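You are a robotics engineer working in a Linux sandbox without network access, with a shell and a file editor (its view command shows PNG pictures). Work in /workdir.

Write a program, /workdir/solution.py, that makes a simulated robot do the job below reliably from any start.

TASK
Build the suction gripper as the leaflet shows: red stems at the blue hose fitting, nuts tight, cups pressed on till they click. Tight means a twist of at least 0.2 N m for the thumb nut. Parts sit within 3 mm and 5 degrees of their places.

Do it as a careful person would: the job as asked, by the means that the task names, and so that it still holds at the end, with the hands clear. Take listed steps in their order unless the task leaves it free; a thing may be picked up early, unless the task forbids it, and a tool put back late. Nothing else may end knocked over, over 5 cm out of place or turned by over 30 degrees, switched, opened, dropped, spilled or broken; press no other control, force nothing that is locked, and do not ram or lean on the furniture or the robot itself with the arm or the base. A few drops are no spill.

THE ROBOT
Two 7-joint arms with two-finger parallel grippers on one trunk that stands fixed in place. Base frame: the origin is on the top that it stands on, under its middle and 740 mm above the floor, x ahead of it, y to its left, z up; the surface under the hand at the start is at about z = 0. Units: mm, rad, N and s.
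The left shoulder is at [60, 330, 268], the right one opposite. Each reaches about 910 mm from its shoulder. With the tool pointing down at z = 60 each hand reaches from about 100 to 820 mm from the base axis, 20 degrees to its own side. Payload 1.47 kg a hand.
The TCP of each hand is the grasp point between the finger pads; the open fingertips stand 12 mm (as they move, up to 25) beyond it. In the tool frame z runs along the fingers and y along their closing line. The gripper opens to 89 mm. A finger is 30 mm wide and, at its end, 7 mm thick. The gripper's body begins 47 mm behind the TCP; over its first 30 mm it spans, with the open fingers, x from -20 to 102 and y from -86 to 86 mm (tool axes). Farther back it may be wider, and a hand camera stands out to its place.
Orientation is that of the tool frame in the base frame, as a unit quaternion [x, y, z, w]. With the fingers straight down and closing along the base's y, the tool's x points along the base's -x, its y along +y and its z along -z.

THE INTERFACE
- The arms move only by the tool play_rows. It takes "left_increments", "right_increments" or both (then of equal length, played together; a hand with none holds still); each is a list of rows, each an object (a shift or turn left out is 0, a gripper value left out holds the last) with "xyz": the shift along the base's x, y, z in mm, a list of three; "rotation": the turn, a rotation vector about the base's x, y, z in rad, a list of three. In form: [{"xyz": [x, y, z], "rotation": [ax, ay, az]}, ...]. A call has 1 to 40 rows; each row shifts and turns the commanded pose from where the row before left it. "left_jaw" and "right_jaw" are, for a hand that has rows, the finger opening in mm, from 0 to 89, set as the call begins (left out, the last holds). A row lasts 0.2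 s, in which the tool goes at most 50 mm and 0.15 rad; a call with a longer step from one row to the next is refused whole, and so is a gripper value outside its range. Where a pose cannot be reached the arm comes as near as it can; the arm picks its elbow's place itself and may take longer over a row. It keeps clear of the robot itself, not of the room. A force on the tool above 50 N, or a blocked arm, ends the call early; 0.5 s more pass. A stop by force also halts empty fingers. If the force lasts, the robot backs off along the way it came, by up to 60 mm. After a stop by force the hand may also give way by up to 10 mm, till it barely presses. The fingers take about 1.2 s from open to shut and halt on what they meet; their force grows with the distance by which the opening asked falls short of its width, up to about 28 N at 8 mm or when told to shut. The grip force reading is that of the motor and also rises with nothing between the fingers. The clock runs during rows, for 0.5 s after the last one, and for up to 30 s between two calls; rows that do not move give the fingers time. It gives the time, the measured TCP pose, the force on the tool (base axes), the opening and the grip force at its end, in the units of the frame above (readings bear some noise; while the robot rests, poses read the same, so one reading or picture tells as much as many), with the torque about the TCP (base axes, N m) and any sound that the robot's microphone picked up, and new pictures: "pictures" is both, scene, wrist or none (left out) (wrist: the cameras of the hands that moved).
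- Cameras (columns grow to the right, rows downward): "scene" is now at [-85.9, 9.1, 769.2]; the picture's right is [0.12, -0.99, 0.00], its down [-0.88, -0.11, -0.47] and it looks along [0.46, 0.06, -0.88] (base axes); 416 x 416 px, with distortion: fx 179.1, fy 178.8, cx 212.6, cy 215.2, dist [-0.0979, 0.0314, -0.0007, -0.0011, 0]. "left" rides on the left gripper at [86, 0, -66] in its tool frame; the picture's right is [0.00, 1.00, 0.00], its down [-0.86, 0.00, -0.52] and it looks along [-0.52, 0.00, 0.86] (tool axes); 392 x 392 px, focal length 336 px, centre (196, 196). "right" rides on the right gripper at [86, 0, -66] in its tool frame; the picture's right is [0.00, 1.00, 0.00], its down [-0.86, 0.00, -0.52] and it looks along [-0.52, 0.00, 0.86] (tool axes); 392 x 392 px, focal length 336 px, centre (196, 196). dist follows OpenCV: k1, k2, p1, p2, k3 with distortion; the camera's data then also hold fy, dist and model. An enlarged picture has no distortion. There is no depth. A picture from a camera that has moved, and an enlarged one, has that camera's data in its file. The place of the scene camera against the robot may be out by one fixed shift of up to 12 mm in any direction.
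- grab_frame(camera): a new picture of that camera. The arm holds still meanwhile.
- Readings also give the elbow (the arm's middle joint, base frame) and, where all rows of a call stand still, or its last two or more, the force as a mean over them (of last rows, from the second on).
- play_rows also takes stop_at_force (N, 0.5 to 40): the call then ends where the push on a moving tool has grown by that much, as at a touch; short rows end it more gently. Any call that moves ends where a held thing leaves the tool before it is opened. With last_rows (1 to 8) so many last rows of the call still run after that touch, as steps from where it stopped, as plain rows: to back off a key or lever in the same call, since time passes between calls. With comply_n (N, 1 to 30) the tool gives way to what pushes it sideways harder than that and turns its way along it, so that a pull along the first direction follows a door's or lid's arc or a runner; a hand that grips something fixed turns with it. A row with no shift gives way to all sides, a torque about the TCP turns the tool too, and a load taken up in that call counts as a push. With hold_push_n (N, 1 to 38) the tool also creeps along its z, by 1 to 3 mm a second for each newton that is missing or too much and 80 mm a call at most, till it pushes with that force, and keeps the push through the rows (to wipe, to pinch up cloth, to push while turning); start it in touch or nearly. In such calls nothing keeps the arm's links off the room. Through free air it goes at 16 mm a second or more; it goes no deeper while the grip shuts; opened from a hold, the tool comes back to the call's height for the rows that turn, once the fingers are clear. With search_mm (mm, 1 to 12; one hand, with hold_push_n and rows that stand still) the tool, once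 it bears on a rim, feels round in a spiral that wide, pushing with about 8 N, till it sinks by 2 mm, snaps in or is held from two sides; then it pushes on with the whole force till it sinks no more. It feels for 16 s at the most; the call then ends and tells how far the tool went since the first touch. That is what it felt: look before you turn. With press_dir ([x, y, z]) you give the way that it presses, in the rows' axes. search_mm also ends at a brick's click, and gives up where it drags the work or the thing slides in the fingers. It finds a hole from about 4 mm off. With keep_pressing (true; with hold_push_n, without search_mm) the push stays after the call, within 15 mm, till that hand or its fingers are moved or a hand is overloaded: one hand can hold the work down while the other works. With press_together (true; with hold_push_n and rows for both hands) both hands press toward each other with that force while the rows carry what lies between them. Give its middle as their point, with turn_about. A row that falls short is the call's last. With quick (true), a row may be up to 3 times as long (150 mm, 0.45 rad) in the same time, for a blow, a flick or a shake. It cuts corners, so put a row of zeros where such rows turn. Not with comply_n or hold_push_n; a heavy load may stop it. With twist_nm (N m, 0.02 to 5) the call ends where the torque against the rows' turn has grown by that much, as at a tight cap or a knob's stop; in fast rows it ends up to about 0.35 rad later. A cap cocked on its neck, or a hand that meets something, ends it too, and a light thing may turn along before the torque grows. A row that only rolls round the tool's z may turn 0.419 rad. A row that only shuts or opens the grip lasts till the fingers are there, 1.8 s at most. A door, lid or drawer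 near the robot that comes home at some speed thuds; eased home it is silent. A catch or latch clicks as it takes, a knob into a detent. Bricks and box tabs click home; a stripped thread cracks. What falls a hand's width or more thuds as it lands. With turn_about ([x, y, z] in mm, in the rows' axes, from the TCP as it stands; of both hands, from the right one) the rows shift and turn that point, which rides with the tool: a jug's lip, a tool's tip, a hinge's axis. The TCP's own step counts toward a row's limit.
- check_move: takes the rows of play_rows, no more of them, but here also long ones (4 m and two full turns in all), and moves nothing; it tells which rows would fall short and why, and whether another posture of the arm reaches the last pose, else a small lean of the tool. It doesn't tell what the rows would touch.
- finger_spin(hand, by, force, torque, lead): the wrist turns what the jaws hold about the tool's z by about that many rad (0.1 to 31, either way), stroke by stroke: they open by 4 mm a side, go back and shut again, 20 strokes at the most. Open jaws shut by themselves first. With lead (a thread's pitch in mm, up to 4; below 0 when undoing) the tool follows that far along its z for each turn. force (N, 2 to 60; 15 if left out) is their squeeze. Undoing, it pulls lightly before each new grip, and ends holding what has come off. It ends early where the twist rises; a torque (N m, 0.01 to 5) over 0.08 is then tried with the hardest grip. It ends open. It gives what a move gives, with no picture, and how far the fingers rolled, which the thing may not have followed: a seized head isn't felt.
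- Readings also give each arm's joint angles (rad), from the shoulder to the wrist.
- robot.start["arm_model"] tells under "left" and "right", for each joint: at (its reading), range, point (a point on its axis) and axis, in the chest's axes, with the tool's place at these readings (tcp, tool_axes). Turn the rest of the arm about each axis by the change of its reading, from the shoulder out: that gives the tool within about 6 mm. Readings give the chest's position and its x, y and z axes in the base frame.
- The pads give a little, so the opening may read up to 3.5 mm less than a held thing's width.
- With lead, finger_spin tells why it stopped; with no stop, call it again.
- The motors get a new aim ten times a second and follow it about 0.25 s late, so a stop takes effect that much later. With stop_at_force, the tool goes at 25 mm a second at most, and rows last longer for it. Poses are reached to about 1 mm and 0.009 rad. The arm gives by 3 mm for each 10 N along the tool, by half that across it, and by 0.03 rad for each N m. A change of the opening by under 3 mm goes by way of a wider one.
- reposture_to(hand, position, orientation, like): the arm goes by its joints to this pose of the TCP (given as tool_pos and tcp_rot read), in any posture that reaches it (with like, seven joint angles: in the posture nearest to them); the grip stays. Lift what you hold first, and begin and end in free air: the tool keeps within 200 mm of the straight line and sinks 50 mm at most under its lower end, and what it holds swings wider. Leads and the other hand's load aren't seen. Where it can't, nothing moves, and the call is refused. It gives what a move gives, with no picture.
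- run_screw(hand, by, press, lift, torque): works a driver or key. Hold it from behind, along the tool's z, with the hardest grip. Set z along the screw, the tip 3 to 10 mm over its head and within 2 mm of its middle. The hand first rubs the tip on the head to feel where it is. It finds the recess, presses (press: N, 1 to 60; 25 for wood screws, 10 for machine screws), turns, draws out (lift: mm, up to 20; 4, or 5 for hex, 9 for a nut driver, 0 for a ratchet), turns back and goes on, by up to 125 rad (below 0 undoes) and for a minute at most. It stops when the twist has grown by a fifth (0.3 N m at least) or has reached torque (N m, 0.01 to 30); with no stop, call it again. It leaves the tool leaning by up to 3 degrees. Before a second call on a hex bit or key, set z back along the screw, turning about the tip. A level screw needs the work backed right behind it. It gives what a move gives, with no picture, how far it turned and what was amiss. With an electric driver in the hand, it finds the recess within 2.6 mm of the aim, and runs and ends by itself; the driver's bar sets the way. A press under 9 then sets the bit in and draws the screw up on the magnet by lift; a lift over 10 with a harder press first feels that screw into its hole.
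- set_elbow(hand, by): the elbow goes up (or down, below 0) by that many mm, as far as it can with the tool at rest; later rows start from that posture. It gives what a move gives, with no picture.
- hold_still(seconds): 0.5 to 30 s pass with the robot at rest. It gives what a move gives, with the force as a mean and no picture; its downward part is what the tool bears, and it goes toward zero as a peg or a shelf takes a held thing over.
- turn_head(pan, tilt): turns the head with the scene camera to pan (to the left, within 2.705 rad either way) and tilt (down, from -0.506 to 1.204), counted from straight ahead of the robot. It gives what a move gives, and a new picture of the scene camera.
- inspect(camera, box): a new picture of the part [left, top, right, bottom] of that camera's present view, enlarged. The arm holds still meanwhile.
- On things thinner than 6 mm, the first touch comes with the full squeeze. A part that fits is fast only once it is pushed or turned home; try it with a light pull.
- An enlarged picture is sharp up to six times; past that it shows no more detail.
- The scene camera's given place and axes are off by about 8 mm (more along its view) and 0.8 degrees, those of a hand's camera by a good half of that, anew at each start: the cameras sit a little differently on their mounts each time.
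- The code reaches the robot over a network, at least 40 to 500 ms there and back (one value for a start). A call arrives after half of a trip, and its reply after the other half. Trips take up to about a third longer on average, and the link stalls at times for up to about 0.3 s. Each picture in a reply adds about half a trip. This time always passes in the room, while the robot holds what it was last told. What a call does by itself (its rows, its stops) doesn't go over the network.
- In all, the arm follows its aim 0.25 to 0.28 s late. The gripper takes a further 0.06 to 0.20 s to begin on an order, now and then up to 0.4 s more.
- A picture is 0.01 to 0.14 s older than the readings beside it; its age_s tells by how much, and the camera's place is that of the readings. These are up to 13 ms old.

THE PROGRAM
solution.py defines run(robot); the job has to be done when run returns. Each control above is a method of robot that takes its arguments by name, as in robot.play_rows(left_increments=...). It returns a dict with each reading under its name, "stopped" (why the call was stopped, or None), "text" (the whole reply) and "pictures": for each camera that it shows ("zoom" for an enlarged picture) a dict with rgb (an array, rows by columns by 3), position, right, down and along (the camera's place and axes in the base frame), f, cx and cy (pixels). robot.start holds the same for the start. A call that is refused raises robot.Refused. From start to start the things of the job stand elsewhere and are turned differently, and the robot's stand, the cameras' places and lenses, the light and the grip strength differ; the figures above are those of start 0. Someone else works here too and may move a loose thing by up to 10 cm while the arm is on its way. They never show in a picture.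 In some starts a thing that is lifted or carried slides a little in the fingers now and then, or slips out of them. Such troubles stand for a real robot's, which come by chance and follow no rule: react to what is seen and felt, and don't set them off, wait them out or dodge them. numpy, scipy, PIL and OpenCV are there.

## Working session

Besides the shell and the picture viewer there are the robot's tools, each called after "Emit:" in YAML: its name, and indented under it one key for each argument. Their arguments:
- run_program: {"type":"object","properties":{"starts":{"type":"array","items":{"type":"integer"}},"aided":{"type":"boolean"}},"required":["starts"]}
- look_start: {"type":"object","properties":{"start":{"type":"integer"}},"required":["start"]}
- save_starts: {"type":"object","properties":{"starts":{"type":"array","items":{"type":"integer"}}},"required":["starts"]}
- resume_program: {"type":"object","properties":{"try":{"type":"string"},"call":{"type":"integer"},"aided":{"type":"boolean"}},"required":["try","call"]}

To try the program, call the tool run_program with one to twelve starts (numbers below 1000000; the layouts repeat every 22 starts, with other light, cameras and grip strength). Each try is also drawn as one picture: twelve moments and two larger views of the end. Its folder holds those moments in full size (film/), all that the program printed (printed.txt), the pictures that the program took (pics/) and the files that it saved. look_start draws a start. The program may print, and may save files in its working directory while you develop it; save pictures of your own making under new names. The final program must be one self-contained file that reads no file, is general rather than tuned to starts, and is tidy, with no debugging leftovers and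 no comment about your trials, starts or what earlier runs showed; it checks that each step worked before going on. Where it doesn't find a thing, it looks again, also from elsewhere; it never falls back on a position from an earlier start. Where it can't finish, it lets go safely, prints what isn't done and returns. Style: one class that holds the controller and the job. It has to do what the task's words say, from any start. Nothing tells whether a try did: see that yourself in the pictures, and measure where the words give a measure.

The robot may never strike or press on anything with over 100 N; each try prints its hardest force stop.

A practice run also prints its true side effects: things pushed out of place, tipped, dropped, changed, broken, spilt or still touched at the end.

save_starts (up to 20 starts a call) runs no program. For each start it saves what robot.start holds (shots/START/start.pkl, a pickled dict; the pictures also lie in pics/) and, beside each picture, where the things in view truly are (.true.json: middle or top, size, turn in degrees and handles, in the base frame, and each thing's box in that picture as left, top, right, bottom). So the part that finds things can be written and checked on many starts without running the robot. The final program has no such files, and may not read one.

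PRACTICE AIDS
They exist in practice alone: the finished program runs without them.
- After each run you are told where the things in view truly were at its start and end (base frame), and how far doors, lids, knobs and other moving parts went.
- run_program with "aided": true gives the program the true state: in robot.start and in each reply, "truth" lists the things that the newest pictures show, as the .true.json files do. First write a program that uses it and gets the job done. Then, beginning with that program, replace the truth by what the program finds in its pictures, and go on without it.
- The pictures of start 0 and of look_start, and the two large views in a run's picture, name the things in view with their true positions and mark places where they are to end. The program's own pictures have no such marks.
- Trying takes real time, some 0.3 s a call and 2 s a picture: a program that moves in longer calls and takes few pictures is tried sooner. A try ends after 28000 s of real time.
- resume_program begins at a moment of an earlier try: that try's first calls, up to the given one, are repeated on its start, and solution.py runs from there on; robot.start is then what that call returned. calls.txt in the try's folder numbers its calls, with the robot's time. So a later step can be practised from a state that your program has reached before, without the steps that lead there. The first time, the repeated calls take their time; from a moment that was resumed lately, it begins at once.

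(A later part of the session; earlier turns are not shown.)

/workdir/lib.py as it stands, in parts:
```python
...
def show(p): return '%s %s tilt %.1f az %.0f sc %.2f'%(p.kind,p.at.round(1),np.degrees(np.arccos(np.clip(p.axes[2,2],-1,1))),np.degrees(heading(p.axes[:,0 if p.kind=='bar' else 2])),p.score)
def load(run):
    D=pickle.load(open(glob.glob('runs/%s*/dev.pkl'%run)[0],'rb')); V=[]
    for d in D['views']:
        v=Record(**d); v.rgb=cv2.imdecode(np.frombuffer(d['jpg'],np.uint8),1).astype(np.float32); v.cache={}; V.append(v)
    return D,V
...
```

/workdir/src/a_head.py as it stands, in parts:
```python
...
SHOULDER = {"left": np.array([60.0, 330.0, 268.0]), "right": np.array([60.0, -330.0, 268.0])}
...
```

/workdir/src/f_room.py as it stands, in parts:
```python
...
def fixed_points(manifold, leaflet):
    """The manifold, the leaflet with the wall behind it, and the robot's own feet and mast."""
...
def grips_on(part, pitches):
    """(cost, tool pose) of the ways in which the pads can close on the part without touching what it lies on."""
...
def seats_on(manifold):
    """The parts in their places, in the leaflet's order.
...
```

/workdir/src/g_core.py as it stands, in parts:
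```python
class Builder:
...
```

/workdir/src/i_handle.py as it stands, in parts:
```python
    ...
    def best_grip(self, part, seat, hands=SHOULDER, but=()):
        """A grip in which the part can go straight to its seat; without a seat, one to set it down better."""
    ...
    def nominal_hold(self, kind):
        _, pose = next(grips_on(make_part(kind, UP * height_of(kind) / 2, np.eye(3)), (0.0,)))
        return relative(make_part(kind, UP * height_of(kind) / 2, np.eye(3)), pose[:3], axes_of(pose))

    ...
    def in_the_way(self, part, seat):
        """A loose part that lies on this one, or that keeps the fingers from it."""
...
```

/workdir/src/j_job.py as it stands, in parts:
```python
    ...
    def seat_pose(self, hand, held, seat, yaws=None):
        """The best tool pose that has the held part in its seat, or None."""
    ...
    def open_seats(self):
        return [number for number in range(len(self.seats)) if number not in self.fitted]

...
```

Emit:
run_program:
  starts: [0,1,2,3,4,5,6,7,8,9,10,11]
  aided: true

```text
start 0: the program ran to its end; ended at 2149 s after 892 calls; force stops 0; side effects: none; picture: runs/015_start0/film.png
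truly, at the start (base frame, mm): long stem middle [293.0, -268.0, 34.0], turned -106.0 degrees; long stem middle [338.0, -53.0, 34.0], turned 18.0 degrees; short stem middle [453.0, -208.0, 25.0], turned -21.0 degrees; short stem middle [476.0, -324.0, 25.0], turned 97.0 degrees; clamp bar middle [435.0, 354.0, 5.0], turned -100.0 degrees; clamp bar middle [407.0, -180.0, 5.0], turned -90.0 degrees; thumb nut middle [270.0, -47.0, 9.0], turned -45.0 degrees; thumb nut middle [291.0, -165.0, 9.0], turned -174.0 degrees; thumb nut middle [203.0, -161.0, 9.0], turned -67.0 degrees; suction cup middle [456.0, 315.0, 13.0], turned -63.0 degrees; thumb nut middle [215.0, -360.0, 9.0], turned -101.0 degrees; suction cup middle [398.0, 303.0, 13.0], turned -29.0 degrees; leaflet middle [602.0, 30.0, 133.0], turned -84.0 degrees; steel parts dish middle [637.0, 540.0, 21.0], turned -90.0 degrees; parts board middle [292.0, 375.0, 9.0], turned -90.0 degrees
truly, at the end (base frame, mm): long stem middle [332.0, 126.0, 82.0], turned -77.0 degrees; long stem middle [271.0, 127.0, 82.0], turned 49.0 degrees; short stem middle [272.0, 55.0, 73.0], turned 24.0 degrees; short stem middle [332.0, 54.0, 73.0], turned 157.0 degrees; clamp bar middle [332.0, 89.0, 67.0], turned 90.0 degrees; clamp bar middle [272.0, 91.0, 67.0], turned 90.0 degrees; thumb nut middle [272.0, 184.0, 81.0], turned -18.0 degrees; suction cup middle [293.0, 499.0, 13.0], turned 140.0 degrees; thumb nut middle [332.0, 184.0, 81.0], turned 159.0 degrees; suction cup middle [317.0, 437.0, 23.0], turned 101.0 degrees; thumb nut middle [272.0, -4.0, 81.0], turned 22.0 degrees; suction cup middle [421.0, -90.0, 13.0], turned -108.0 degrees; thumb nut middle [332.0, -4.0, 81.0], turned -99.0 degrees; suction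 cup middle [332.0, 54.0, 101.0], turned -73.0 degrees; parts board middle [292.0, 375.0, 9.0], turned -90.0 degrees; torch middle [667.0, -350.0, 22.0], turned -104.0 degrees
Stopped: no cup could be picked up.
Not fitted: cup, cup, cup.
fitted 15 real 3167

start 1: the program ran to its end; ended at 312 s after 245 calls; force stops 0; side effects: none; picture: runs/015_start1/film.png
truly, at the start (base frame, mm): dust filter middle [474.0, -20.0, 9.0], turned -16.0 degrees; long stem middle [300.0, -361.0, 34.0], turned -42.0 degrees; short stem middle [343.0, -482.0, 25.0], turned 111.0 degrees; dust filter middle [484.0, -88.0, 9.0], turned -105.0 degrees; short stem middle [300.0, -495.0, 25.0], turned -86.0 degrees; clamp bar middle [407.0, 114.0, 5.0], turned -98.0 degrees; clamp bar middle [439.0, -496.0, 5.0], turned 94.0 degrees; suction cup middle [283.0, 142.0, 23.0], turned 17.0 degrees; suction cup middle [444.0, 172.0, 13.0], turned -70.0 degrees; thumb nut middle [362.0, -413.0, 9.0], turned -50.0 degrees; suction cup middle [392.0, 64.0, 23.0], turned -146.0 degrees; suction cup middle [385.0, -95.0, 13.0], turned -44.0 degrees; parts board middle [292.0, 75.0, 9.0], turned -90.0 degrees; leaflet middle [620.0, -196.0, 133.0], turned -92.0 degrees
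truly, at the end (base frame, mm): dust filter middle [272.0, -246.0, 50.0], turned -30.0 degrees; long stem middle [214.0, -466.0, 34.0], turned -99.0 degrees; long stem middle [272.0, -174.0, 82.0], turned 4.0 degrees; dust filter middle [332.0, -246.0, 50.0], turned 128.0 degrees; short stem middle [343.0, -482.0, 25.0], turned 111.0 degrees; dust filter middle [332.0, -174.0, 50.0], turned -106.0 degrees; short stem middle [300.0, -495.0, 25.0], turned -86.0 degrees; clamp bar middle [407.0, 114.0, 5.0], turned -98.0 degrees; clamp bar middle [439.0, -496.0, 5.0], turned 94.0 degrees; thumb nut middle [241.0, -355.0, 9.0], turned -102.0 degrees; suction cup middle [283.0, 142.0, 23.0], turned 17.0 degrees; thumb nut middle [137.0, -489.0, 9.0], turned 51.0 degrees; suction cup middle [444.0, 172.0, 13.0], turned -70.0 degrees; thumb nut middle [362.0, -413.0, 9.0], turned -50.0 degrees; suction cup middle [392.0, 64.0, 23.0], turned -146.0 degrees; thumb nut middle [85.0, -532.0, 9.0], turned 30.0 degrees
Stopped: no red stem could be picked up.
Not fitted: red stem, grey stem, grey stem, bar, bar, nut, nut, nut, nut, cup, cup, cup, cup.
fitted 5 real 502

start 2: the program ran to its end; ended at 643 s after 421 calls; force stops 0; side effects: clamp bar is still touched; picture: runs/015_start2/film.png
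truly, at the start (base frame, mm): dust filter middle [456.0, 413.0, 9.0], turned 113.0 degrees; long stem middle [449.0, -216.0, 34.0], turned -14.0 degrees; long stem middle [325.0, -87.0, 34.0], turned 121.0 degrees; dust filter middle [464.0, 287.0, 9.0], turned 178.0 degrees; short stem middle [422.0, -128.0, 25.0], turned -99.0 degrees; dust filter middle [414.0, 22.0, 9.0], turned 154.0 degrees; short stem middle [372.0, -330.0, 25.0], turned 40.0 degrees; clamp bar middle [394.0, 288.0, 5.0], turned -99.0 degrees; clamp bar middle [151.0, -166.0, 5.0], turned -72.0 degrees; thumb nut middle [259.0, -54.0, 9.0], turned 53.0 degrees; suction cup middle [314.0, 509.0, 13.0], turned 81.0 degrees; thumb nut middle [263.0, -153.0, 9.0], turned -100.0 degrees; suction cup middle [334.0, 300.0, 23.0], turned 69.0 degrees; thumb nut middle [256.0, -227.0, 9.0], turned -109.0 degrees; suction cup middle [415.0, 272.0, 13.0], turned 24.0 degrees; thumb nut middle [336.0, -207.0, 9.0], turned -82.0 degrees
truly, at the end (base frame, mm): long stem middle [332.0, 127.0, 82.0], turned 31.0 degrees; long stem middle [273.0, 126.0, 82.0], turned 151.0 degrees; short stem middle [273.0, 54.0, 73.0], turned -70.0 degrees; short stem middle [333.0, 54.0, 73.0], turned 100.0 degrees; clamp bar middle [394.0, 288.0, 5.0], turned -99.0 degrees; clamp bar middle [590.0, -303.0, 133.0], turned -150.0 degrees; thumb nut middle [259.0, -54.0, 9.0], turned 53.0 degrees; thumb nut middle [263.0, -153.0, 9.0], turned -100.0 degrees; suction cup middle [334.0, 300.0, 23.0], turned 69.0 degrees; thumb nut middle [256.0, -227.0, 9.0], turned -109.0 degrees; suction cup middle [415.0, 272.0, 13.0], turned 24.0 degrees; thumb nut middle [336.0, -207.0, 9.0], turned -82.0 degrees; suction cup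 middle [354.0, 241.0, 13.0], turned 144.0 degrees; torch middle [667.0, -350.0, 22.0], turned -104.0 degrees; leaflet middle [624.0, 56.0, 133.0], turned -89.0 degrees; parts board middle [283.0, 320.0, 9.0], turned -99.0 degrees
Stopped: there is no free place to set a bar down.
Stopped: there is no free place to set a bar down.
Not fitted: bar, bar, nut, nut, nut, nut, cup, cup, cup, cup.
fitted 8 real 880

start 3: the program ran to its end; ended at 598 s after 397 calls; force stops 0; side effects: cup stem is still touched; picture: runs/015_start3/film.png
truly, at the start (base frame, mm): long stem middle [95.0, -31.0, 34.0], turned -34.0 degrees; dust filter middle [705.0, 305.0, 9.0], turned 88.0 degrees; long stem middle [195.0, 18.0, 34.0], turned 33.0 degrees; dust filter middle [381.0, 454.0, 9.0], turned 126.0 degrees; short stem middle [141.0, -163.0, 25.0], turned -66.0 degrees; dust filter middle [391.0, 214.0, 9.0], turned 0.0 degrees; short stem middle [113.0, -119.0, 25.0], turned 0.0 degrees; clamp bar middle [488.0, 163.0, 5.0], turned -149.0 degrees; clamp bar middle [191.0, -216.0, 5.0], turned 29.0 degrees; thumb nut middle [168.0, 62.0, 9.0], turned -81.0 degrees; suction cup middle [559.0, 433.0, 13.0], turned -172.0 degrees; thumb nut middle [89.0, 184.0, 9.0], turned -173.0 degrees; suction cup middle [527.0, 191.0, 23.0], turned 174.0 degrees; thumb nut middle [159.0, -34.0, 9.0], turned 113.0 degrees; suction cup middle [513.0, 309.0, 23.0], turned 76.0 degrees; thumb nut middle [20.0, -134.0, 9.0], turned -134.0 degrees
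truly, at the end (base frame, mm): long stem middle [324.0, 138.0, 82.0], turned -63.0 degrees; long stem middle [282.0, 179.0, 82.0], turned 63.0 degrees; short stem middle [286.0, 216.0, 115.0], turned -126.0 degrees; short stem middle [230.0, 129.0, 73.0], turned 30.0 degrees; clamp bar middle [488.0, 163.0, 5.0], turned -149.0 degrees; clamp bar middle [191.0, -216.0, 5.0], turned 29.0 degrees; thumb nut middle [168.0, 62.0, 9.0], turned -81.0 degrees; suction cup middle [559.0, 433.0, 13.0], turned -172.0 degrees; thumb nut middle [89.0, 184.0, 9.0], turned -173.0 degrees; suction cup middle [527.0, 191.0, 23.0], turned 174.0 degrees; thumb nut middle [159.0, -34.0, 9.0], turned 113.0 degrees; thumb nut middle [20.0, -134.0, 9.0], turned -134.0 degrees; suction cup middle [452.0, 150.0, 23.0], turned -78.0 degrees; parts board middle [472.0, 341.0, 9.0], turned -135.0 degrees; leaflet middle [542.0, -30.0, 133.0], turned -142.0 degrees
Stopped: there is no free place to set a grey stem down.
Stopped: there is no free place to set a grey stem down.
Not fitted: grey stem, bar, bar, nut, nut, nut, nut, cup, cup, cup, cup.
fitted 7 real 970

start 4: the program ran to its end; ended at 444 s after 344 calls; force stops 0; side effects: none; picture: runs/015_start4/film.png
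truly, at the start (base frame, mm): long stem middle [274.0, -474.0, 34.0], turned 166.0 degrees; long stem middle [142.0, -234.0, 34.0], turned -25.0 degrees; short stem middle [231.0, -246.0, 25.0], turned -77.0 degrees; short stem middle [335.0, -466.0, 25.0], turned 138.0 degrees; clamp bar middle [444.0, 151.0, 5.0], turned -82.0 degrees; clamp bar middle [447.0, -320.0, 5.0], turned -109.0 degrees; thumb nut middle [306.0, -251.0, 9.0], turned -89.0 degrees; suction cup middle [360.0, 290.0, 13.0], turned 58.0 degrees; thumb nut middle [352.0, -241.0, 9.0], turned -104.0 degrees; suction cup middle [404.0, 221.0, 13.0], turned 176.0 degrees; thumb nut middle [209.0, -397.0, 9.0], turned 121.0 degrees; suction cup middle [473.0, 125.0, 15.0], turned 92.0 degrees; suction cup middle [485.0, 47.0, 14.0], turned -62.0 degrees; parts board middle [292.0, 175.0, 9.0], turned -90.0 degrees; leaflet middle [617.0, -82.0, 133.0], turned -87.0 degrees
truly, at the end (base frame, mm): dust filter middle [332.0, -146.0, 50.0], turned 134.0 degrees; long stem middle [273.0, -74.0, 82.0], turned -104.0 degrees; dust filter middle [332.0, -74.0, 50.0], turned -140.0 degrees; long stem middle [142.0, -234.0, 34.0], turned -25.0 degrees; dust filter middle [272.0, -146.0, 50.0], turned 47.0 degrees; short stem middle [231.0, -246.0, 25.0], turned -77.0 degrees; short stem middle [335.0, -466.0, 25.0], turned 138.0 degrees; clamp bar middle [444.0, 151.0, 5.0], turned -82.0 degrees; clamp bar middle [447.0, -320.0, 5.0], turned -109.0 degrees; thumb nut middle [306.0, -251.0, 9.0], turned -89.0 degrees; suction cup middle [360.0, 290.0, 13.0], turned 58.0 degrees; thumb nut middle [352.0, -241.0, 9.0], turned -104.0 degrees; suction cup middle [404.0, 221.0, 13.0], turned 176.0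 degrees; thumb nut middle [209.0, -397.0, 9.0], turned 121.0 degrees; suction cup middle [473.0, 125.0, 15.0], turned 92.0 degrees; thumb nut middle [147.0, -553.0, 9.0], turned -4.0 degrees
Stopped: no red stem could be picked up.
Not fitted: red stem, grey stem, grey stem, bar, bar, nut, nut, nut, nut, cup, cup, cup, cup.
fitted 5 real 699

start 5: the program ran to its end; ended at 411 s after 229 calls; force stops 0; side effects: none; picture: runs/015_start5/film.png
truly, at the start (base frame, mm): dust filter middle [419.0, 359.0, 9.0], turned 12.0 degrees; long stem middle [283.0, -68.0, 34.0], turned -116.0 degrees; long stem middle [172.0, -4.0, 34.0], turned 174.0 degrees; short stem middle [294.0, -146.0, 25.0], turned 148.0 degrees; short stem middle [154.0, -222.0, 25.0], turned 171.0 degrees; clamp bar middle [356.0, 416.0, 5.0], turned -92.0 degrees; clamp bar middle [337.0, -299.0, 5.0], turned 98.0 degrees; thumb nut middle [112.0, 26.0, 9.0], turned 169.0 degrees; thumb nut middle [281.0, 4.0, 9.0], turned 105.0 degrees; suction cup middle [334.0, 473.0, 13.0], turned -114.0 degrees; thumb nut middle [65.0, -137.0, 9.0], turned 111.0 degrees; suction cup middle [407.0, 398.0, 13.0], turned 179.0 degrees; thumb nut middle [197.0, -298.0, 9.0], turned -116.0 degrees; suction cup middle [388.0, 276.0, 13.0], turned -30.0 degrees; leaflet middle [548.0, 103.0, 133.0], turned -88.0 degrees; parts board middle [236.0, 412.0, 9.0], turned -91.0 degrees
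truly, at the end (base frame, mm): dust filter middle [222.0, 176.0, 50.0], turned -78.0 degrees; long stem middle [283.0, -68.0, 34.0], turned -116.0 degrees; dust filter middle [51.0, 412.0, 9.0], turned -143.0 degrees; long stem middle [172.0, -4.0, 34.0], turned 174.0 degrees; short stem middle [294.0, -146.0, 25.0], turned 148.0 degrees; dust filter middle [222.0, 104.0, 50.0], turned 69.0 degrees; short stem middle [154.0, -222.0, 25.0], turned 171.0 degrees; clamp bar middle [356.0, 416.0, 5.0], turned -92.0 degrees; clamp bar middle [337.0, -299.0, 5.0], turned 98.0 degrees; thumb nut middle [112.0, 26.0, 9.0], turned 169.0 degrees; suction cup middle [224.0, 491.0, 23.0], turned 1.0 degrees; thumb nut middle [281.0, 4.0, 9.0], turned 105.0 degrees; suction cup middle [334.0, 473.0, 13.0], turned -114.0 degrees; thumb nut middle [65.0, -137.0, 9.0], turned 111.0 degrees; suction cup middle [407.0, 398.0, 13.0], turned 179.0 degrees; thumb nut middle [197.0, -298.0, 9.0], turned -116.0 degrees
Stopped: no filter could be picked up.
Not fitted: filter, red stem, red stem, grey stem, grey stem, bar, bar, nut, nut, nut, nut, cup, cup, cup, cup.
fitted 3 real 624

start 6: the program ran to its end; ended at 1678 s after 753 calls; force stops 0; side effects: none; picture: runs/015_start6/film.png
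truly, at the start (base frame, mm): dust filter middle [448.0, 108.0, 9.0], turned 20.0 degrees; long stem middle [352.0, -171.0, 34.0], turned -96.0 degrees; long stem middle [240.0, -173.0, 34.0], turned 16.0 degrees; dust filter middle [377.0, -7.0, 9.0], turned 109.0 degrees; short stem middle [402.0, -198.0, 25.0], turned 36.0 degrees; dust filter middle [411.0, 141.0, 9.0], turned -108.0 degrees; short stem middle [364.0, -448.0, 25.0], turned 80.0 degrees; clamp bar middle [364.0, 350.0, 5.0], turned -87.0 degrees; clamp bar middle [323.0, -92.0, 5.0], turned -4.0 degrees; thumb nut middle [134.0, -155.0, 9.0], turned -1.0 degrees; suction cup middle [322.0, 427.0, 16.0], turned -113.0 degrees; thumb nut middle [244.0, -233.0, 9.0], turned -8.0 degrees; suction cup middle [432.0, 376.0, 13.0], turned 140.0 degrees; thumb nut middle [211.0, -283.0, 9.0], turned -4.0 degrees; suction cup middle [436.0, 298.0, 13.0], turned -46.0 degrees; thumb nut middle [262.0, -356.0, 9.0], turned 109.0 degrees
truly, at the end (base frame, mm): long stem middle [282.0, 75.0, 82.0], turned -66.0 degrees; long stem middle [222.0, 77.0, 82.0], turned 31.0 degrees; short stem middle [222.0, 5.0, 73.0], turned 81.0 degrees; short stem middle [282.0, 3.0, 73.0], turned 156.0 degrees; clamp bar middle [282.0, 39.0, 67.0], turned 90.0 degrees; clamp bar middle [222.0, 41.0, 67.0], turned 90.0 degrees; thumb nut middle [222.0, 134.0, 81.0], turned -156.0 degrees; suction cup middle [222.0, 77.0, 119.0], turned -49.0 degrees; thumb nut middle [282.0, 134.0, 81.0], turned -23.0 degrees; suction cup middle [282.0, 75.0, 119.0], turned 81.0 degrees; thumb nut middle [222.0, -54.0, 81.0], turned -14.0 degrees; suction cup middle [222.0, 5.0, 101.0], turned -105.0 degrees; thumb nut middle [282.0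, -54.0, 81.0], turned -127.0 degrees; suction cup middle [282.0, 3.0, 101.0], turned -112.0 degrees; parts board middle [242.0, 325.0, 9.0], turned -90.0 degrees; torch middle [617.0, -400.0, 22.0], turned -104.0 degrees
The suction gripper is built.
fitted 18 real 2342

start 7: the program ran to its end; ended at 357 s after 231 calls; force stops 0; side effects: none; picture: runs/015_start7/film.png
truly, at the start (base frame, mm): long stem middle [244.0, -82.0, 34.0], turned -5.0 degrees; long stem middle [397.0, 17.0, 34.0], turned -172.0 degrees; short stem middle [322.0, -54.0, 25.0], turned -165.0 degrees; dust filter middle [530.0, 401.0, 9.0], turned 97.0 degrees; short stem middle [386.0, -162.0, 25.0], turned 173.0 degrees; clamp bar middle [407.0, 360.0, 5.0], turned -90.0 degrees; clamp bar middle [448.0, 46.0, 5.0], turned -91.0 degrees; thumb nut middle [114.0, 74.0, 9.0], turned -113.0 degrees; suction cup middle [397.0, 506.0, 13.0], turned -176.0 degrees; thumb nut middle [256.0, -135.0, 9.0], turned 147.0 degrees; suction cup middle [406.0, 366.0, 23.0], turned -107.0 degrees; thumb nut middle [179.0, -157.0, 9.0], turned 33.0 degrees; suction cup middle [340.0, 377.0, 23.0], turned 91.0 degrees; thumb nut middle [159.0, -220.0, 9.0], turned -117.0 degrees; suction cup middle [465.0, 294.0, 13.0], turned -124.0 degrees; leaflet middle [619.0, 84.0, 133.0], turned -94.0 degrees
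truly, at the end (base frame, mm): long stem middle [244.0, -82.0, 34.0], turned -5.0 degrees; dust filter middle [129.0, 401.0, 9.0], turned -21.0 degrees; long stem middle [397.0, 17.0, 34.0], turned -172.0 degrees; short stem middle [322.0, -54.0, 25.0], turned -165.0 degrees; short stem middle [386.0, -162.0, 25.0], turned 173.0 degrees; clamp bar middle [407.0, 360.0, 5.0], turned -90.0 degrees; clamp bar middle [448.0, 46.0, 5.0], turned -91.0 degrees; thumb nut middle [114.0, 74.0, 9.0], turned -113.0 degrees; suction cup middle [397.0, 506.0, 13.0], turned -176.0 degrees; thumb nut middle [256.0, -135.0, 9.0], turned 147.0 degrees; suction cup middle [406.0, 366.0, 23.0], turned -107.0 degrees; thumb nut middle [179.0, -157.0, 9.0], turned 33.0 degrees; suction cup middle [340.0, 377.0, 23.0], turned 91.0 degrees; thumb nut middle [159.0, -220.0, 9.0], turned -117.0 degrees; suction cup middle [465.0, 294.0, 13.0], turned -124.0 degrees; parts board middle [297.0, 416.0, 9.0], turned -94.0 degrees
Stopped: no filter could be picked up.
Not fitted: filter, red stem, red stem, grey stem, grey stem, bar, bar, nut, nut, nut, nut, cup, cup, cup, cup.
fitted 3 real 543

start 8: the program ran to its end; ended at 2056 s after 872 calls; force stops 0; side effects: none; picture: runs/015_start8/film.png
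truly, at the start (base frame, mm): long stem middle [332.0, -165.0, 34.0], turned -58.0 degrees; long stem middle [189.0, 28.0, 34.0], turned 34.0 degrees; short stem middle [270.0, -21.0, 25.0], turned 71.0 degrees; short stem middle [356.0, -265.0, 25.0], turned -120.0 degrees; clamp bar middle [413.0, 419.0, 5.0], turned -107.0 degrees; clamp bar middle [383.0, -16.0, 5.0], turned 87.0 degrees; thumb nut middle [177.0, 102.0, 9.0], turned -131.0 degrees; suction cup middle [322.0, 623.0, 13.0], turned 117.0 degrees; thumb nut middle [120.0, -46.0, 9.0], turned -79.0 degrees; suction cup middle [411.0, 493.0, 13.0], turned 177.0 degrees; thumb nut middle [184.0, -139.0, 9.0], turned 33.0 degrees; suction cup middle [441.0, 425.0, 13.0], turned -146.0 degrees; thumb nut middle [330.0, -59.0, 9.0], turned -112.0 degrees; suction cup middle [412.0, 331.0, 13.0], turned 140.0 degrees; leaflet middle [632.0, 227.0, 133.0], turned -90.0 degrees; parts board middle [292.0, 475.0, 9.0], turned -90.0 degrees
truly, at the end (base frame, mm): long stem middle [332.0, 226.0, 82.0], turned -28.0 degrees; long stem middle [272.0, 226.0, 82.0], turned 78.0 degrees; short stem middle [272.0, 154.0, 73.0], turned 86.0 degrees; short stem middle [332.0, 154.0, 73.0], turned -75.0 degrees; clamp bar middle [332.0, 190.0, 67.0], turned -90.0 degrees; clamp bar middle [272.0, 190.0, 67.0], turned 90.0 degrees; thumb nut middle [272.0, 284.0, 81.0], turned -56.0 degrees; suction cup middle [272.0, 154.0, 101.0], turned 27.0 degrees; thumb nut middle [272.0, 96.0, 81.0], turned 12.0 degrees; suction cup middle [332.0, 154.0, 101.0], turned 102.0 degrees; thumb nut middle [332.0, 96.0, 81.0], turned 152.0 degrees; suction cup middle [272.0, 226.0, 119.0], turned -161.0 degrees; thumb nut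 middle [332.0, 284.0, 81.0], turned -69.0 degrees; suction cup middle [332.0, 226.0, 119.0], turned 110.0 degrees; parts board middle [292.0, 475.0, 9.0], turned -90.0 degrees
The suction gripper is built.
fitted 18 real 2728

start 9: the program ran to its end; ended at 429 s after 243 calls; force stops 0; side effects: none; picture: runs/015_start9/film.png
truly, at the start (base frame, mm): dust filter middle [404.0, -172.0, 9.0], turned -82.0 degrees; long stem middle [310.0, -398.0, 34.0], turned -89.0 degrees; short stem middle [342.0, -464.0, 25.0], turned 115.0 degrees; dust filter middle [482.0, 159.0, 9.0], turned 125.0 degrees; short stem middle [412.0, -565.0, 25.0], turned -144.0 degrees; clamp bar middle [351.0, 68.0, 5.0], turned -63.0 degrees; clamp bar middle [415.0, -312.0, 5.0], turned 88.0 degrees; suction cup middle [161.0, 114.0, 23.0], turned 160.0 degrees; thumb nut middle [359.0, -391.0, 9.0], turned 101.0 degrees; suction cup middle [295.0, 50.0, 13.0], turned 142.0 degrees; suction cup middle [376.0, 75.0, 14.0], turned 98.0 degrees; thumb nut middle [323.0, -587.0, 9.0], turned 172.0 degrees; suction cup middle [455.0, -57.0, 13.0], turned 63.0 degrees; leaflet middle [578.0, -328.0, 133.0], turned -84.0 degrees; parts board middle [186.0, 15.0, 9.0], turned -75.0 degrees
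truly, at the end (base frame, mm): dust filter middle [332.0, -174.0, 50.0], turned -81.0 degrees; long stem middle [273.0, -173.0, 82.0], turned -44.0 degrees; dust filter middle [332.0, -246.0, 50.0], turned -11.0 degrees; short stem middle [342.0, -464.0, 25.0], turned 115.0 degrees; dust filter middle [272.0, -246.0, 50.0], turned 80.0 degrees; short stem middle [412.0, -565.0, 25.0], turned -144.0 degrees; clamp bar middle [351.0, 68.0, 5.0], turned -63.0 degrees; clamp bar middle [415.0, -312.0, 5.0], turned 88.0 degrees; thumb nut middle [93.0, -426.0, 9.0], turned 6.0 degrees; suction cup middle [161.0, 114.0, 23.0], turned 160.0 degrees; thumb nut middle [359.0, -391.0, 9.0], turned 101.0 degrees; suction cup middle [295.0, 50.0, 13.0], turned 142.0 degrees; thumb nut middle [261.0, -549.0, 9.0], turned 138.0 degrees; suction cup middle [376.0, 75.0, 14.0], turned 98.0 degrees; thumb nut middle [323.0, -587.0, 9.0], turned 172.0 degrees; suction cup middle [455.0, -57.0, 13.0], turned 63.0 degrees
Stopped: no red stem could be picked up.
Not fitted: red stem, grey stem, grey stem, bar, bar, nut, nut, nut, nut, cup, cup, cup, cup.
fitted 5 real 624

start 10: the program ran to its end; ended at 1944 s after 893 calls; force stops 0; side effects: none; picture: runs/015_start10/film.png
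truly, at the start (base frame, mm): long stem middle [383.0, -133.0, 34.0], turned 77.0 degrees; long stem middle [188.0, 64.0, 34.0], turned 23.0 degrees; dust filter middle [390.0, 162.0, 9.0], turned 94.0 degrees; short stem middle [314.0, -194.0, 25.0], turned 160.0 degrees; dust filter middle [466.0, 96.0, 9.0], turned -61.0 degrees; short stem middle [458.0, -247.0, 25.0], turned -113.0 degrees; clamp bar middle [439.0, 245.0, 5.0], turned -91.0 degrees; clamp bar middle [442.0, -73.0, 5.0], turned 93.0 degrees; thumb nut middle [296.0, -71.0, 9.0], turned 58.0 degrees; suction cup middle [256.0, 450.0, 23.0], turned -172.0 degrees; thumb nut middle [136.0, -225.0, 9.0], turned -146.0 degrees; suction cup middle [363.0, 398.0, 13.0], turned 105.0 degrees; thumb nut middle [361.0, -264.0, 9.0], turned -60.0 degrees; suction cup middle [459.0, 362.0, 13.0], turned -30.0 degrees; thumb nut middle [273.0, -258.0, 9.0], turned 154.0 degrees; suction cup middle [383.0, 327.0, 13.0], turned 127.0 degrees
truly, at the end (base frame, mm): long stem middle [332.0, 126.0, 82.0], turned 108.0 degrees; long stem middle [272.0, 126.0, 82.0], turned 38.0 degrees; short stem middle [272.0, 54.0, 73.0], turned -170.0 degrees; short stem middle [332.0, 54.0, 73.0], turned -68.0 degrees; clamp bar middle [332.0, 90.0, 67.0], turned -91.0 degrees; clamp bar middle [273.0, 91.0, 67.0], turned -90.0 degrees; thumb nut middle [272.0, 184.0, 81.0], turned 161.0 degrees; suction cup middle [256.0, 450.0, 23.0], turned -172.0 degrees; thumb nut middle [332.0, -4.0, 81.0], turned 172.0 degrees; suction cup middle [272.0, 54.0, 101.0], turned -1.0 degrees; thumb nut middle [332.0, 184.0, 81.0], turned -29.0 degrees; suction cup middle [421.0, -89.0, 13.0], turned -76.0 degrees; thumb nut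 middle [272.0, -4.0, 81.0], turned 5.0 degrees; suction cup middle [332.0, 54.0, 101.0], turned 82.0 degrees; parts board middle [292.0, 375.0, 9.0], turned -90.0 degrees; steel parts dish middle [637.0, 540.0, 21.0], turned -90.0 degrees
Stopped: no cup could be picked up.
Not fitted: cup, cup.
fitted 16 real 2844

start 11: the program ran to its end; ended at 401 s after 315 calls; force stops 0; side effects: none; picture: runs/015_start11/film.png
truly, at the start (base frame, mm): long stem middle [358.0, -382.0, 34.0], turned -16.0 degrees; dust filter middle [493.0, 148.0, 9.0], turned 31.0 degrees; long stem middle [237.0, -271.0, 34.0], turned 84.0 degrees; short stem middle [333.0, -268.0, 25.0], turned 155.0 degrees; short stem middle [418.0, -469.0, 25.0], turned 158.0 degrees; clamp bar middle [412.0, -60.0, 5.0], turned -106.0 degrees; clamp bar middle [429.0, -299.0, 5.0], turned -104.0 degrees; thumb nut middle [285.0, -296.0, 9.0], turned -98.0 degrees; suction cup middle [271.0, 296.0, 15.0], turned 3.0 degrees; thumb nut middle [156.0, -259.0, 9.0], turned 0.0 degrees; suction cup middle [214.0, 183.0, 23.0], turned 50.0 degrees; suction cup middle [439.0, 162.0, 13.0], turned -130.0 degrees; suction cup middle [318.0, 99.0, 13.0], turned 102.0 degrees; leaflet middle [594.0, -164.0, 133.0], turned -93.0 degrees; torch middle [667.0, -550.0, 22.0], turned -104.0 degrees; parts board middle [229.0, 168.0, 9.0], turned -81.0 degrees
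truly, at the end (base frame, mm): dust filter middle [332.0, -74.0, 50.0], turned -142.0 degrees; long stem middle [272.0, -74.0, 82.0], turned 37.0 degrees; dust filter middle [272.0, -146.0, 50.0], turned -15.0 degrees; long stem middle [237.0, -271.0, 34.0], turned 84.0 degrees; dust filter middle [332.0, -146.0, 50.0], turned 163.0 degrees; short stem middle [333.0, -268.0, 25.0], turned 155.0 degrees; short stem middle [418.0, -469.0, 25.0], turned 158.0 degrees; clamp bar middle [412.0, -60.0, 5.0], turned -106.0 degrees; clamp bar middle [429.0, -299.0, 5.0], turned -104.0 degrees; thumb nut middle [153.0, -49.0, 9.0], turned -38.0 degrees; suction cup middle [271.0, 296.0, 15.0], turned 3.0 degrees; thumb nut middle [156.0, -259.0, 9.0], turned 0.0 degrees; suction cup middle [214.0, 183.0, 23.0], turned 50.0 degrees; thumb nut middle [274.0, -458.0, 9.0], turned -54.0 degrees; suction cup middle [439.0, 162.0, 13.0], turned -130.0 degrees; thumb nut middle [362.0, -578.0, 9.0], turned -18.0 degrees
Stopped: no red stem could be picked up.
Not fitted: red stem, grey stem, grey stem, bar, bar, nut, nut, nut, nut, cup, cup, cup, cup.
fitted 5 real 654
```

```bash
cd /workdir; for s in 0 1 4 5 7 9 10 11; do echo "== $s"; grep -v "check:" runs/015_start$s/log.txt | tail -n 400 | awk '/install [0-9]/{buf=""} {buf=buf"\n"$0} END{print buf}' | cut -c1-170 | head -8; grep "check:" runs/015_start$s/log.txt | tail -2 | cut -c1-190; done
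```

```text
== 0

 746 1653.1  install 15 cup [271.8  54.3 101. ] T0 s0.00 real 2360
 752 1661.2   examine -> True left cup [317.1 437.5  23. ] T0 s0.95 true-err [ 0.1  0.5 -0. ] T0
 758 1679.0   examine -> True left cup [316.9 437.3  23. ] T0 s0.94 true-err [-0.1  0.3 -0. ] T0
 764 1697.5   examine -> True left cup [317.  437.3  23. ] T0 s0.95 true-err [-0.   0.3 -0. ] T0
 770 1716.6   examine -> True left cup [316.9 437.5  23. ] T0 s0.94 true-err [-0.1  0.5 -0. ] T0
 776 1735.6   examine -> True left cup [316.8 437.5  23. ] T0 s0.94 true-err [-0.2  0.5 -0. ] T0
 782 1756.4   examine -> True left cup [316.8 437.4  23. ] T0 s0.95 true-err [-0.2  0.4 -0. ] T0
== 1

 223  262.9  install 5 red stem [ 332.  -173.7   81.5] T0 s0.00 real 400
 223  262.9   search ('red stem', None)
 234  281.0    look_about -> [ 502.62 -439.32    0.  ] nut [ 363.  -412.3    9. ] T0 s0.90; grey stem [ 344.1 -480.4   24.5] T0 s0.76; bar [ 439.4 -495.8    5. ] T0 s0.69
 237  285.0    look_about -> [ 302.62 -439.81    0.  ] nut [ 363.  -412.3    9. ] T0 s0.90; grey stem [ 300.2 -494.8   24.5] T0 s0.75; grey stem [ 342.8 -481.8   24.5] T0
 237  285.0   search -> ['red stem [ 214.7 -466.4   33.5] T0 s0.73']
 243  293.8   examine -> True right red stem [ 214.6 -466.3   33.5] T0 s0.78 true-err [ 0.6 -0.3 -0.5] T0
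== 4

 336  417.1  install 5 red stem [332.  -73.9  81.5] T0 s0.00 real 661
 342  425.4   examine -> True right red stem [ 141.5 -233.4   33.5] T0 s0.78 true-err [-0.5  0.6 -0.5] T0
 207  255.6      check: (row 10: the arm would meet the robot's body; short by 30.0 mm and 0.0 rad; another posture of the arm reaches the last pose)
 231  281.6      check: (row 7: the arm would meet the robot's body; short by 7.0 mm and 0.0 rad; another posture of the arm reaches the last pose)
== 5

 209  363.1  install 3 filter [281.8 104.2  50. ] T0 s0.00 real 512
 209  363.1   search ('filter', None)
 220  391.2    look_about -> [451.56 370.33   0.  ] cup [387.5 275.8  13. ] T0 s0.86; cup [332.8 472.5  13. ] T0 s0.89; cup [406.6 398.1  13. ] T0 s0.93; bar [355.4 415.8
 223  396.9    look_about -> [251.56 370.16   0.  ] cup [387.9 276.4  13. ] T0 s0.97; cup [333.9 472.6  13. ] T0 s0.87; cup [406.6 398.1  13. ] T0 s0.93; bar [355.4 415.8
 223  396.9   search -> ['filter [ 45.2 410.7   5.9] T90 s0.83']
 229  409.7   examine -> True left filter [ 50.6 412.5   9. ] T0 s0.81 true-err [-0.4  0.5 -0. ] T0
== 7

 199  294.0  install 3 filter [331.8  54.1  50. ] T0 s0.00 real 417
 199  294.0   search ('filter', None)
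 210  316.8    look_about -> [501.54 320.26   0.  ] cup [464.4 294.3  13. ] T0 s0.93; cup [344.8 381.1  13. ] T0 s0.96; cup [411.4 370.8  13. ] T0 s0.94; bar [406.4 360.5
 213  321.1    look_about -> [301.54 320.06   0.  ] cup [464.4 294.3  13. ] T0 s0.93; cup [343.4 372.5  13. ] T0 s0.72; cup [411.9 361.3  13. ] T0 s0.79; bar [406.3 360. 
 213  321.1   search -> ['filter [127.6 400.5   9. ] T0 s0.95']
 219  336.1   examine -> True left filter [127.6 400.2   9. ] T0 s0.85 true-err [-1.4 -0.8  0. ] T0
 220  336.1    travel failed left [147.35 419.98  59.79   3.93  -0.45] strain 0.77
 230  336.1      check: (row 7: the arm would meet the robot's body; short by 20.0 mm and 0.0 rad; another posture of the arm reaches the last pose)
 231  336.1      check: (row 7: the arm would meet the robot's body; short by 20.0 mm and 0.0 rad; another posture of the arm reaches the last pose)
== 9

 235  397.5  install 5 red stem [ 331.8 -173.8   81.5] T0 s0.00 real 563
 241  407.8   examine -> True right red stem [ 247.6 -388.7   33.5] T0 s0.88 true-err [ 0.6 -0.7 -0.5] T0
== 10

 749 1594.5  install 16 cup [332.2 125.9 119. ] T0 s0.00 real 2278
 755 1604.9   examine -> True left cup [256.3 450.2  23. ] T0 s0.92 true-err [0.3 0.2 0. ] T0
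 761 1618.7   examine -> True left cup [256.2 450.2  23. ] T0 s0.95 true-err [ 0.2  0.2 -0. ] T0
 767 1634.9   examine -> True left cup [256.5 450.3  23. ] T0 s0.94 true-err [ 0.5  0.3 -0. ] T0
 773 1649.7   examine -> True left cup [256.2 450.2  23. ] T0 s0.94 true-err [ 0.2  0.2 -0. ] T0
 779 1663.8   examine -> True left cup [256.2 450.4  23. ] T0 s0.91 true-err [0.2 0.4 0. ] T0
 785 1677.8   examine -> True left cup [256.5 450.3  23. ] T0 s0.94 true-err [ 0.5  0.3 -0. ] T0
== 11

 307  372.6  install 5 red stem [331.8 -74.   81.5] T0 s0.00 real 600
 313  380.4   examine -> True right red stem [ 236.  -271.2   33.5] T0 s0.87 true-err [-1.  -0.2 -0.5] T0
```

```bash
cd /workdir && for s in 2 3; do echo "== $s"; awk '/install [0-9]/{buf=""} {buf=buf"\n"$0} END{print buf}' runs/015_start$s/log.txt | cut -c1-200 | head -24; done; for s in 0 1 2 3 4 5 6 7 8 9 10 11; do echo "$s: $(grep -c 'install -> False' runs/015_start$s/log.txt) setbacks, $(grep -c 'check_held -> False' runs/015_start$s/log.txt) lost, $(grep -c 'take -> False' runs/015_start$s/log.txt) take fails, $(grep -c 'confirm.*False' runs/015_start$s/log.txt) conf, $(grep -c 'search_mm' runs/015_start$s/log.txt) searches, $(grep -c 'travel failed' runs/015_start$s/log.txt) travel, $(grep -c 'examine -> False' runs/015_start$s/log.txt) exam, $(grep -c ' set_down ->' runs/015_start$s/log.txt) relays; $(grep -o 'heard: [a-z, ]*' runs/015_start$s/log.txt | cut -c8-12 | sort | uniq -c | tr '\n' ' ')"; done
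```

```text
== 2

 396  601.0  install 8 bar [271.8  90.3  67. ] T0 s0.00 real 834
 404  616.5   examine -> True right bar [ 150.9 -167.     4.1] T0 s0.81 true-err [-0.1 -1.  -0.9] T0
 413  630.9    check_held -> at [ 8.54 -0.12 22.84] axis [-0.25 -0.01 -0.97] s0.81 true-err [ 0.3 -1.4 -1.3] T0
 413  630.9   take -> True right pose [ 151.84 -169.81   29.51    5.02   -0.25] jaw 41 cost 3.1 w 25.9
 413  630.9   set_down right
 420  640.8    check_held -> at [ 8.43 -0.23 22.78] axis [-0.25 -0.01 -0.97] s0.83 true-err [-1.2 -0.6 -0.4] T15
 420  640.8  set_down right
 421  640.8   check_held -> at [ 8.4  -0.28 22.77] axis [-0.25 -0.01 -0.97] s0.83 true-err [-1.3 -0.6 -0.3] T15
== 3

 329  517.6  install 7 grey stem [272.9  86.4  72.5] T0 s0.00 real 852
 337  531.6   examine -> True right grey stem [ 141.6 -163.    24.5] T0 s0.85 true-err [ 0.6 -0.  -0.5] T0
 346  545.6    check_held -> at [ 6.32  0.04 17.57] axis [-0.43 -0.   -0.9 ] s0.92 true-err [ 0.2 -0.2  0.3] T0
 346  545.6   take -> True right pose [ 142.7  -161.19   43.9     4.19   -0.45] jaw 28 cost 1.3 w 12.6
 346  545.6   set_down right
 366  565.7      > play_rows {} | the right forearm leant on something, up to 42 N hardest press of base, trunk or arm so far: 34 N stops so far: 2 stopped in row 4 (right hand): the arm was blocked (
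 366  565.7    travel failed right [ 299.2  -203.26  156.53    5.76    0.  ] strain 0.20
 368  567.0      > play_rows {} | the right forearm leant on something, up to 50 N hardest press of base, trunk or arm so far: 50 N stops so far: 3 stopped in row 2 (right hand): the arm was blocked (
 368  567.0    travel failed right [ 270.08 -186.45  212.17    5.76    0.  ] strain 0.00
 370  569.4      > play_rows {} | the right forearm leant on something, up to 51 N hardest press of base, trunk or arm so far: 50 N stops so far: 4 stopped in row 8 (right hand): the arm was blocked (
 370  569.4    travel failed right [ 275.72 -162.04  135.22    5.5    -0.3 ] strain 0.31
 372  570.7      > play_rows {} | the right forearm leant on something, up to 51 N hardest press of base, trunk or arm so far: 50 N stops so far: 5 stopped in row 2 (right hand): the arm was blocked (
 372  570.7    travel failed right [ 300.13 -156.4   212.17    5.24    0.  ] strain 0.00
 374  572.4      > play_rows {} | the right forearm leant on something, up to 54 N hardest press of base, trunk or arm so far: 51 N stops so far: 6 stopped in row 3 (right hand): the arm was blocked (
 374  572.4    travel failed right [ 316.94 -269.47  156.53    7.33    0.  ] strain 0.32
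 378  574.1    check_held -> at [ 6.2   0.06 17.66] axis [-0.43 -0.   -0.9 ] s0.91 true-err [ 0.6 -0.8  0.3] T9
 378  574.1  set_down right
 380  577.5     > play_rows {} | the right forearm leant on something, up to 41 N hardest press of base, trunk or arm so far: 51 N stops so far: 7 stopped in row 7 (right hand): the arm was blocked (f
 380  577.5   travel failed right [ 174.41 -122.13  156.53    4.19    0.  ] strain 0.43
 385  583.1     > play_rows {} | the right forearm leant on something, up to 62 N hardest press of base, trunk or arm so far: 51 N stops so far: 8 stopped in row 5 (right hand): the arm was blocked (f
 385  583.1   travel failed right [ 277.56 -200.32  156.53    4.71    0.  ] strain 0.32
 397  596.7   check_held -> at [ 6.12  0.06 17.73] axis [-0.43 -0.   -0.9 ] s0.92 true-err [-0.9  0.1 -0.4] T9
0: 0 setbacks, 0 lost, 0 take fails, 0 conf, 3 searches, 0 travel, 0 exam, 5 relays;       1 snap  
1: 0 setbacks, 0 lost, 0 take fails, 0 conf, 2 searches, 0 travel, 0 exam, 0 relays; 
2: 2 setbacks, 0 lost, 0 take fails, 0 conf, 1 searches, 0 travel, 1 exam, 2 relays; 
3: 0 setbacks, 0 lost, 0 take fails, 0 conf, 0 searches, 15 travel, 0 exam, 1 relays; 
4: 1 setbacks, 0 lost, 0 take fails, 0 conf, 1 searches, 4 travel, 1 exam, 3 relays; 
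5: 0 setbacks, 0 lost, 0 take fails, 0 conf, 1 searches, 0 travel, 0 exam, 2 relays; 
6: 0 setbacks, 0 lost, 0 take fails, 0 conf, 3 searches, 0 travel, 1 exam, 3 relays;       4 snap  
7: 0 setbacks, 0 lost, 13 take fails, 0 conf, 1 searches, 12 travel, 0 exam, 1 relays; 
8: 1 setbacks, 0 lost, 0 take fails, 0 conf, 3 searches, 0 travel, 0 exam, 6 relays;       4 snap  
9: 0 setbacks, 0 lost, 0 take fails, 0 conf, 1 searches, 0 travel, 0 exam, 0 relays; 
10: 1 setbacks, 0 lost, 1 take fails, 0 conf, 4 searches, 1 travel, 0 exam, 4 relays;       2 snap  
11: 1 setbacks, 0 lost, 1 take fails, 0 conf, 1 searches, 0 travel, 0 exam, 2 relays; 
```

```bash
cd /workdir && cat > offl.py <<'EOF'
from lib import *
class Fake:
    Refused=KeyError
    def __init__(s,r): s.start=r
def builder(run,key=None):
    D=pickle.load(open(glob.glob('runs/%s/dev.pkl'%run)[0],'rb'))
    ks=[k for k in D['states'] if key is None or k[1]==key]
    d=pickle.loads(D['states'][ks[-1]]); r=d.pop('readings'); d.pop('n')
    b=Builder(Fake(r)); vars(b).update(d); b.fixed=fixed_points(b.manifold,b.leaflet); b.seats=seats_on(b.manifold)
    return b
EOF
cat > t1.py <<'EOF'
from offl import *
for s,kind in ((0,'cup'),(10,'cup'),(1,'red stem'),(4,'red stem'),(9,'red stem'),(11,'red stem'),(5,'filter'),(7,'filter')):
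    b=builder('015_start%d'%s); seat=b.seats[b.open_seats()[0]]; b.failed_grips=[]
    print('==',s,'board',b.board and show(b.board))
    for p in b.loose:
        if p.kind==kind:
            g=b.best_grip(p,seat); g2=b.best_grip(p,None); w=b.in_the_way(p,seat)
            print('  ',show(p),p.error,'direct',g and (g.hand,g.pose),'relay',g2 and (g2.hand,g2.pose),'way',w and show(w))
            print('     ',{h:b.seat_pose(h,b.nominal_hold(kind),seat) is not None for h in SHOULDER},'pitches',sorted({round(q[4],2) for c,q in grips_on(p,(0,-.25,.25,-.45,.45))}))
EOF
python t1.py
```

```text
== 0 board board [291.9 375.    5. ] tilt 0.6 az -155 sc 0.82
   cup [292.9 499.   13. ] tilt 0.0 az 63 sc 0.92 1.0 direct ('left', array([292.9 , 508.02,  35.74,   4.71,   0.  ])) relay ('left', array([292.9 , 506.52,  34.03,   4.71,  -0.45])) way None
      {'left': True, 'right': True} pitches [np.float64(-0.45), np.float64(-0.25), np.float64(0.0), np.float64(0.25), np.float64(0.45)]
   cup [316.8 437.4  23. ] tilt 0.0 az 163 sc 0.94 1.0 direct None relay None way cup [316.8 437.4  23. ] tilt 0.0 az 163 sc 0.94
      {'left': True, 'right': True} pitches [np.float64(-0.45), np.float64(-0.25), np.float64(0.0), np.float64(0.25), np.float64(0.45)]
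   cup [316.8 437.4  23. ] tilt 0.0 az 163 sc 0.94 1.0 direct None relay None way cup [316.8 437.4  23. ] tilt 0.0 az 163 sc 0.94
      {'left': True, 'right': True} pitches [np.float64(-0.45), np.float64(-0.25), np.float64(0.0), np.float64(0.25), np.float64(0.45)]
   cup [421.4 -89.6  13.1] tilt 0.0 az 133 sc 0.00 8.0 direct ('right', array([421.41, -89.54,  35.82,   2.36,   0.  ])) relay ('right', array([421.41, -89.54,  35.82,   2.36,   0.  ])) way None
      {'left': True, 'right': True} pitches [np.float64(-0.45), np.float64(-0.25), np.float64(0.0), np.float64(0.25), np.float64(0.45)]
== 10 board board [292.2 374.9   5. ] tilt 0.7 az 172 sc 0.87
   cup [256.2 450.1  23. ] tilt 0.0 az -124 sc 0.95 1.0 direct None relay None way cup [256.2 450.1  23. ] tilt 0.0 az -124 sc 0.95
      {'left': True, 'right': True} pitches [np.float64(-0.45), np.float64(-0.25), np.float64(0.0), np.float64(0.25), np.float64(0.45)]
   cup [256.2 450.1  23. ] tilt 0.0 az -124 sc 0.95 1.0 direct None relay None way cup [256.2 450.1  23. ] tilt 0.0 az -124 sc 0.95
      {'left': True, 'right': True} pitches [np.float64(-0.45), np.float64(-0.25), np.float64(0.0), np.float64(0.25), np.float64(0.45)]
   cup [420.9 -89.4  13.1] tilt 0.0 az -155 sc 0.00 8.0 direct ('right', array([420.82, -89.41,  35.81,   2.36,   0.  ])) relay ('right', array([420.82, -89.41,  35.81,   2.36,   0.  ])) way None
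      {'left': True, 'right': True} pitches [np.float64(-0.45), np.float64(-0.25), np.float64(0.0), np.float64(0.25), np.float64(0.45)]
   cup [-72.3  83.8  16.1] tilt 86.7 az -99 sc 0.56 4.0 direct None relay ('right', array([-72.61,  81.78,  33.28,  -1.72,  -0.2 ])) way None
      {'left': True, 'right': True} pitches [np.float64(-0.45), np.float64(-0.25), np.float64(0.0), np.float64(0.25), np.float64(0.45)]
== 1 board board [292.4  74.6   5. ] tilt 0.0 az 81 sc 0.90
   red stem [ 214.6 -466.3   33.5] tilt 0.0 az -162 sc -11.22 1.0 direct None relay None way None
      {'left': True, 'right': True} pitches [np.float64(0.0)]
== 4 board board [289.  174.4   5. ] tilt 0.1 az 62 sc 0.88
   red stem [ 141.5 -233.4   33.5] tilt 0.0 az 115 sc -11.22 1.0 direct None relay None way None
      {'left': True, 'right': True} pitches [np.float64(0.0)]
== 9 board board [183.7  18.    5. ] tilt 0.0 az -180 sc 0.60
   red stem [ 247.6 -388.7   33.5] tilt 0.0 az -83 sc -11.12 1.0 direct None relay None way None
      {'left': True, 'right': True} pitches [np.float64(0.0)]
== 11 board board [228.5 167.2   5. ] tilt 0.1 az 64 sc 0.77
   red stem [ 236.  -271.2   33.5] tilt 0.0 az 55 sc -11.13 1.0 direct None relay None way None
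      {'left': True, 'right': True} pitches [np.float64(0.0)]
== 5 board None
   filter [ 50.6 412.5   9. ] tilt 0.0 az -19 sc -11.19 1.0 direct None relay None way None
      {'left': True, 'right': True} pitches [np.float64(-0.45), np.float64(-0.25), np.float64(0.0), np.float64(0.25), np.float64(0.45)]
== 7 board board [296.3 415.9   5. ] tilt 0.1 az 81 sc 0.94
   filter [127.6 400.2   9. ] tilt 0.0 az 48 sc -5.15 1.0 direct None relay ('left', array([137.51, 410.14,  30.97,   3.93,  -0.45])) way None
      {'left': True, 'right': True} pitches [np.float64(-0.45), np.float64(-0.25), np.float64(0.0), np.float64(0.25), np.float64(0.45)]
```

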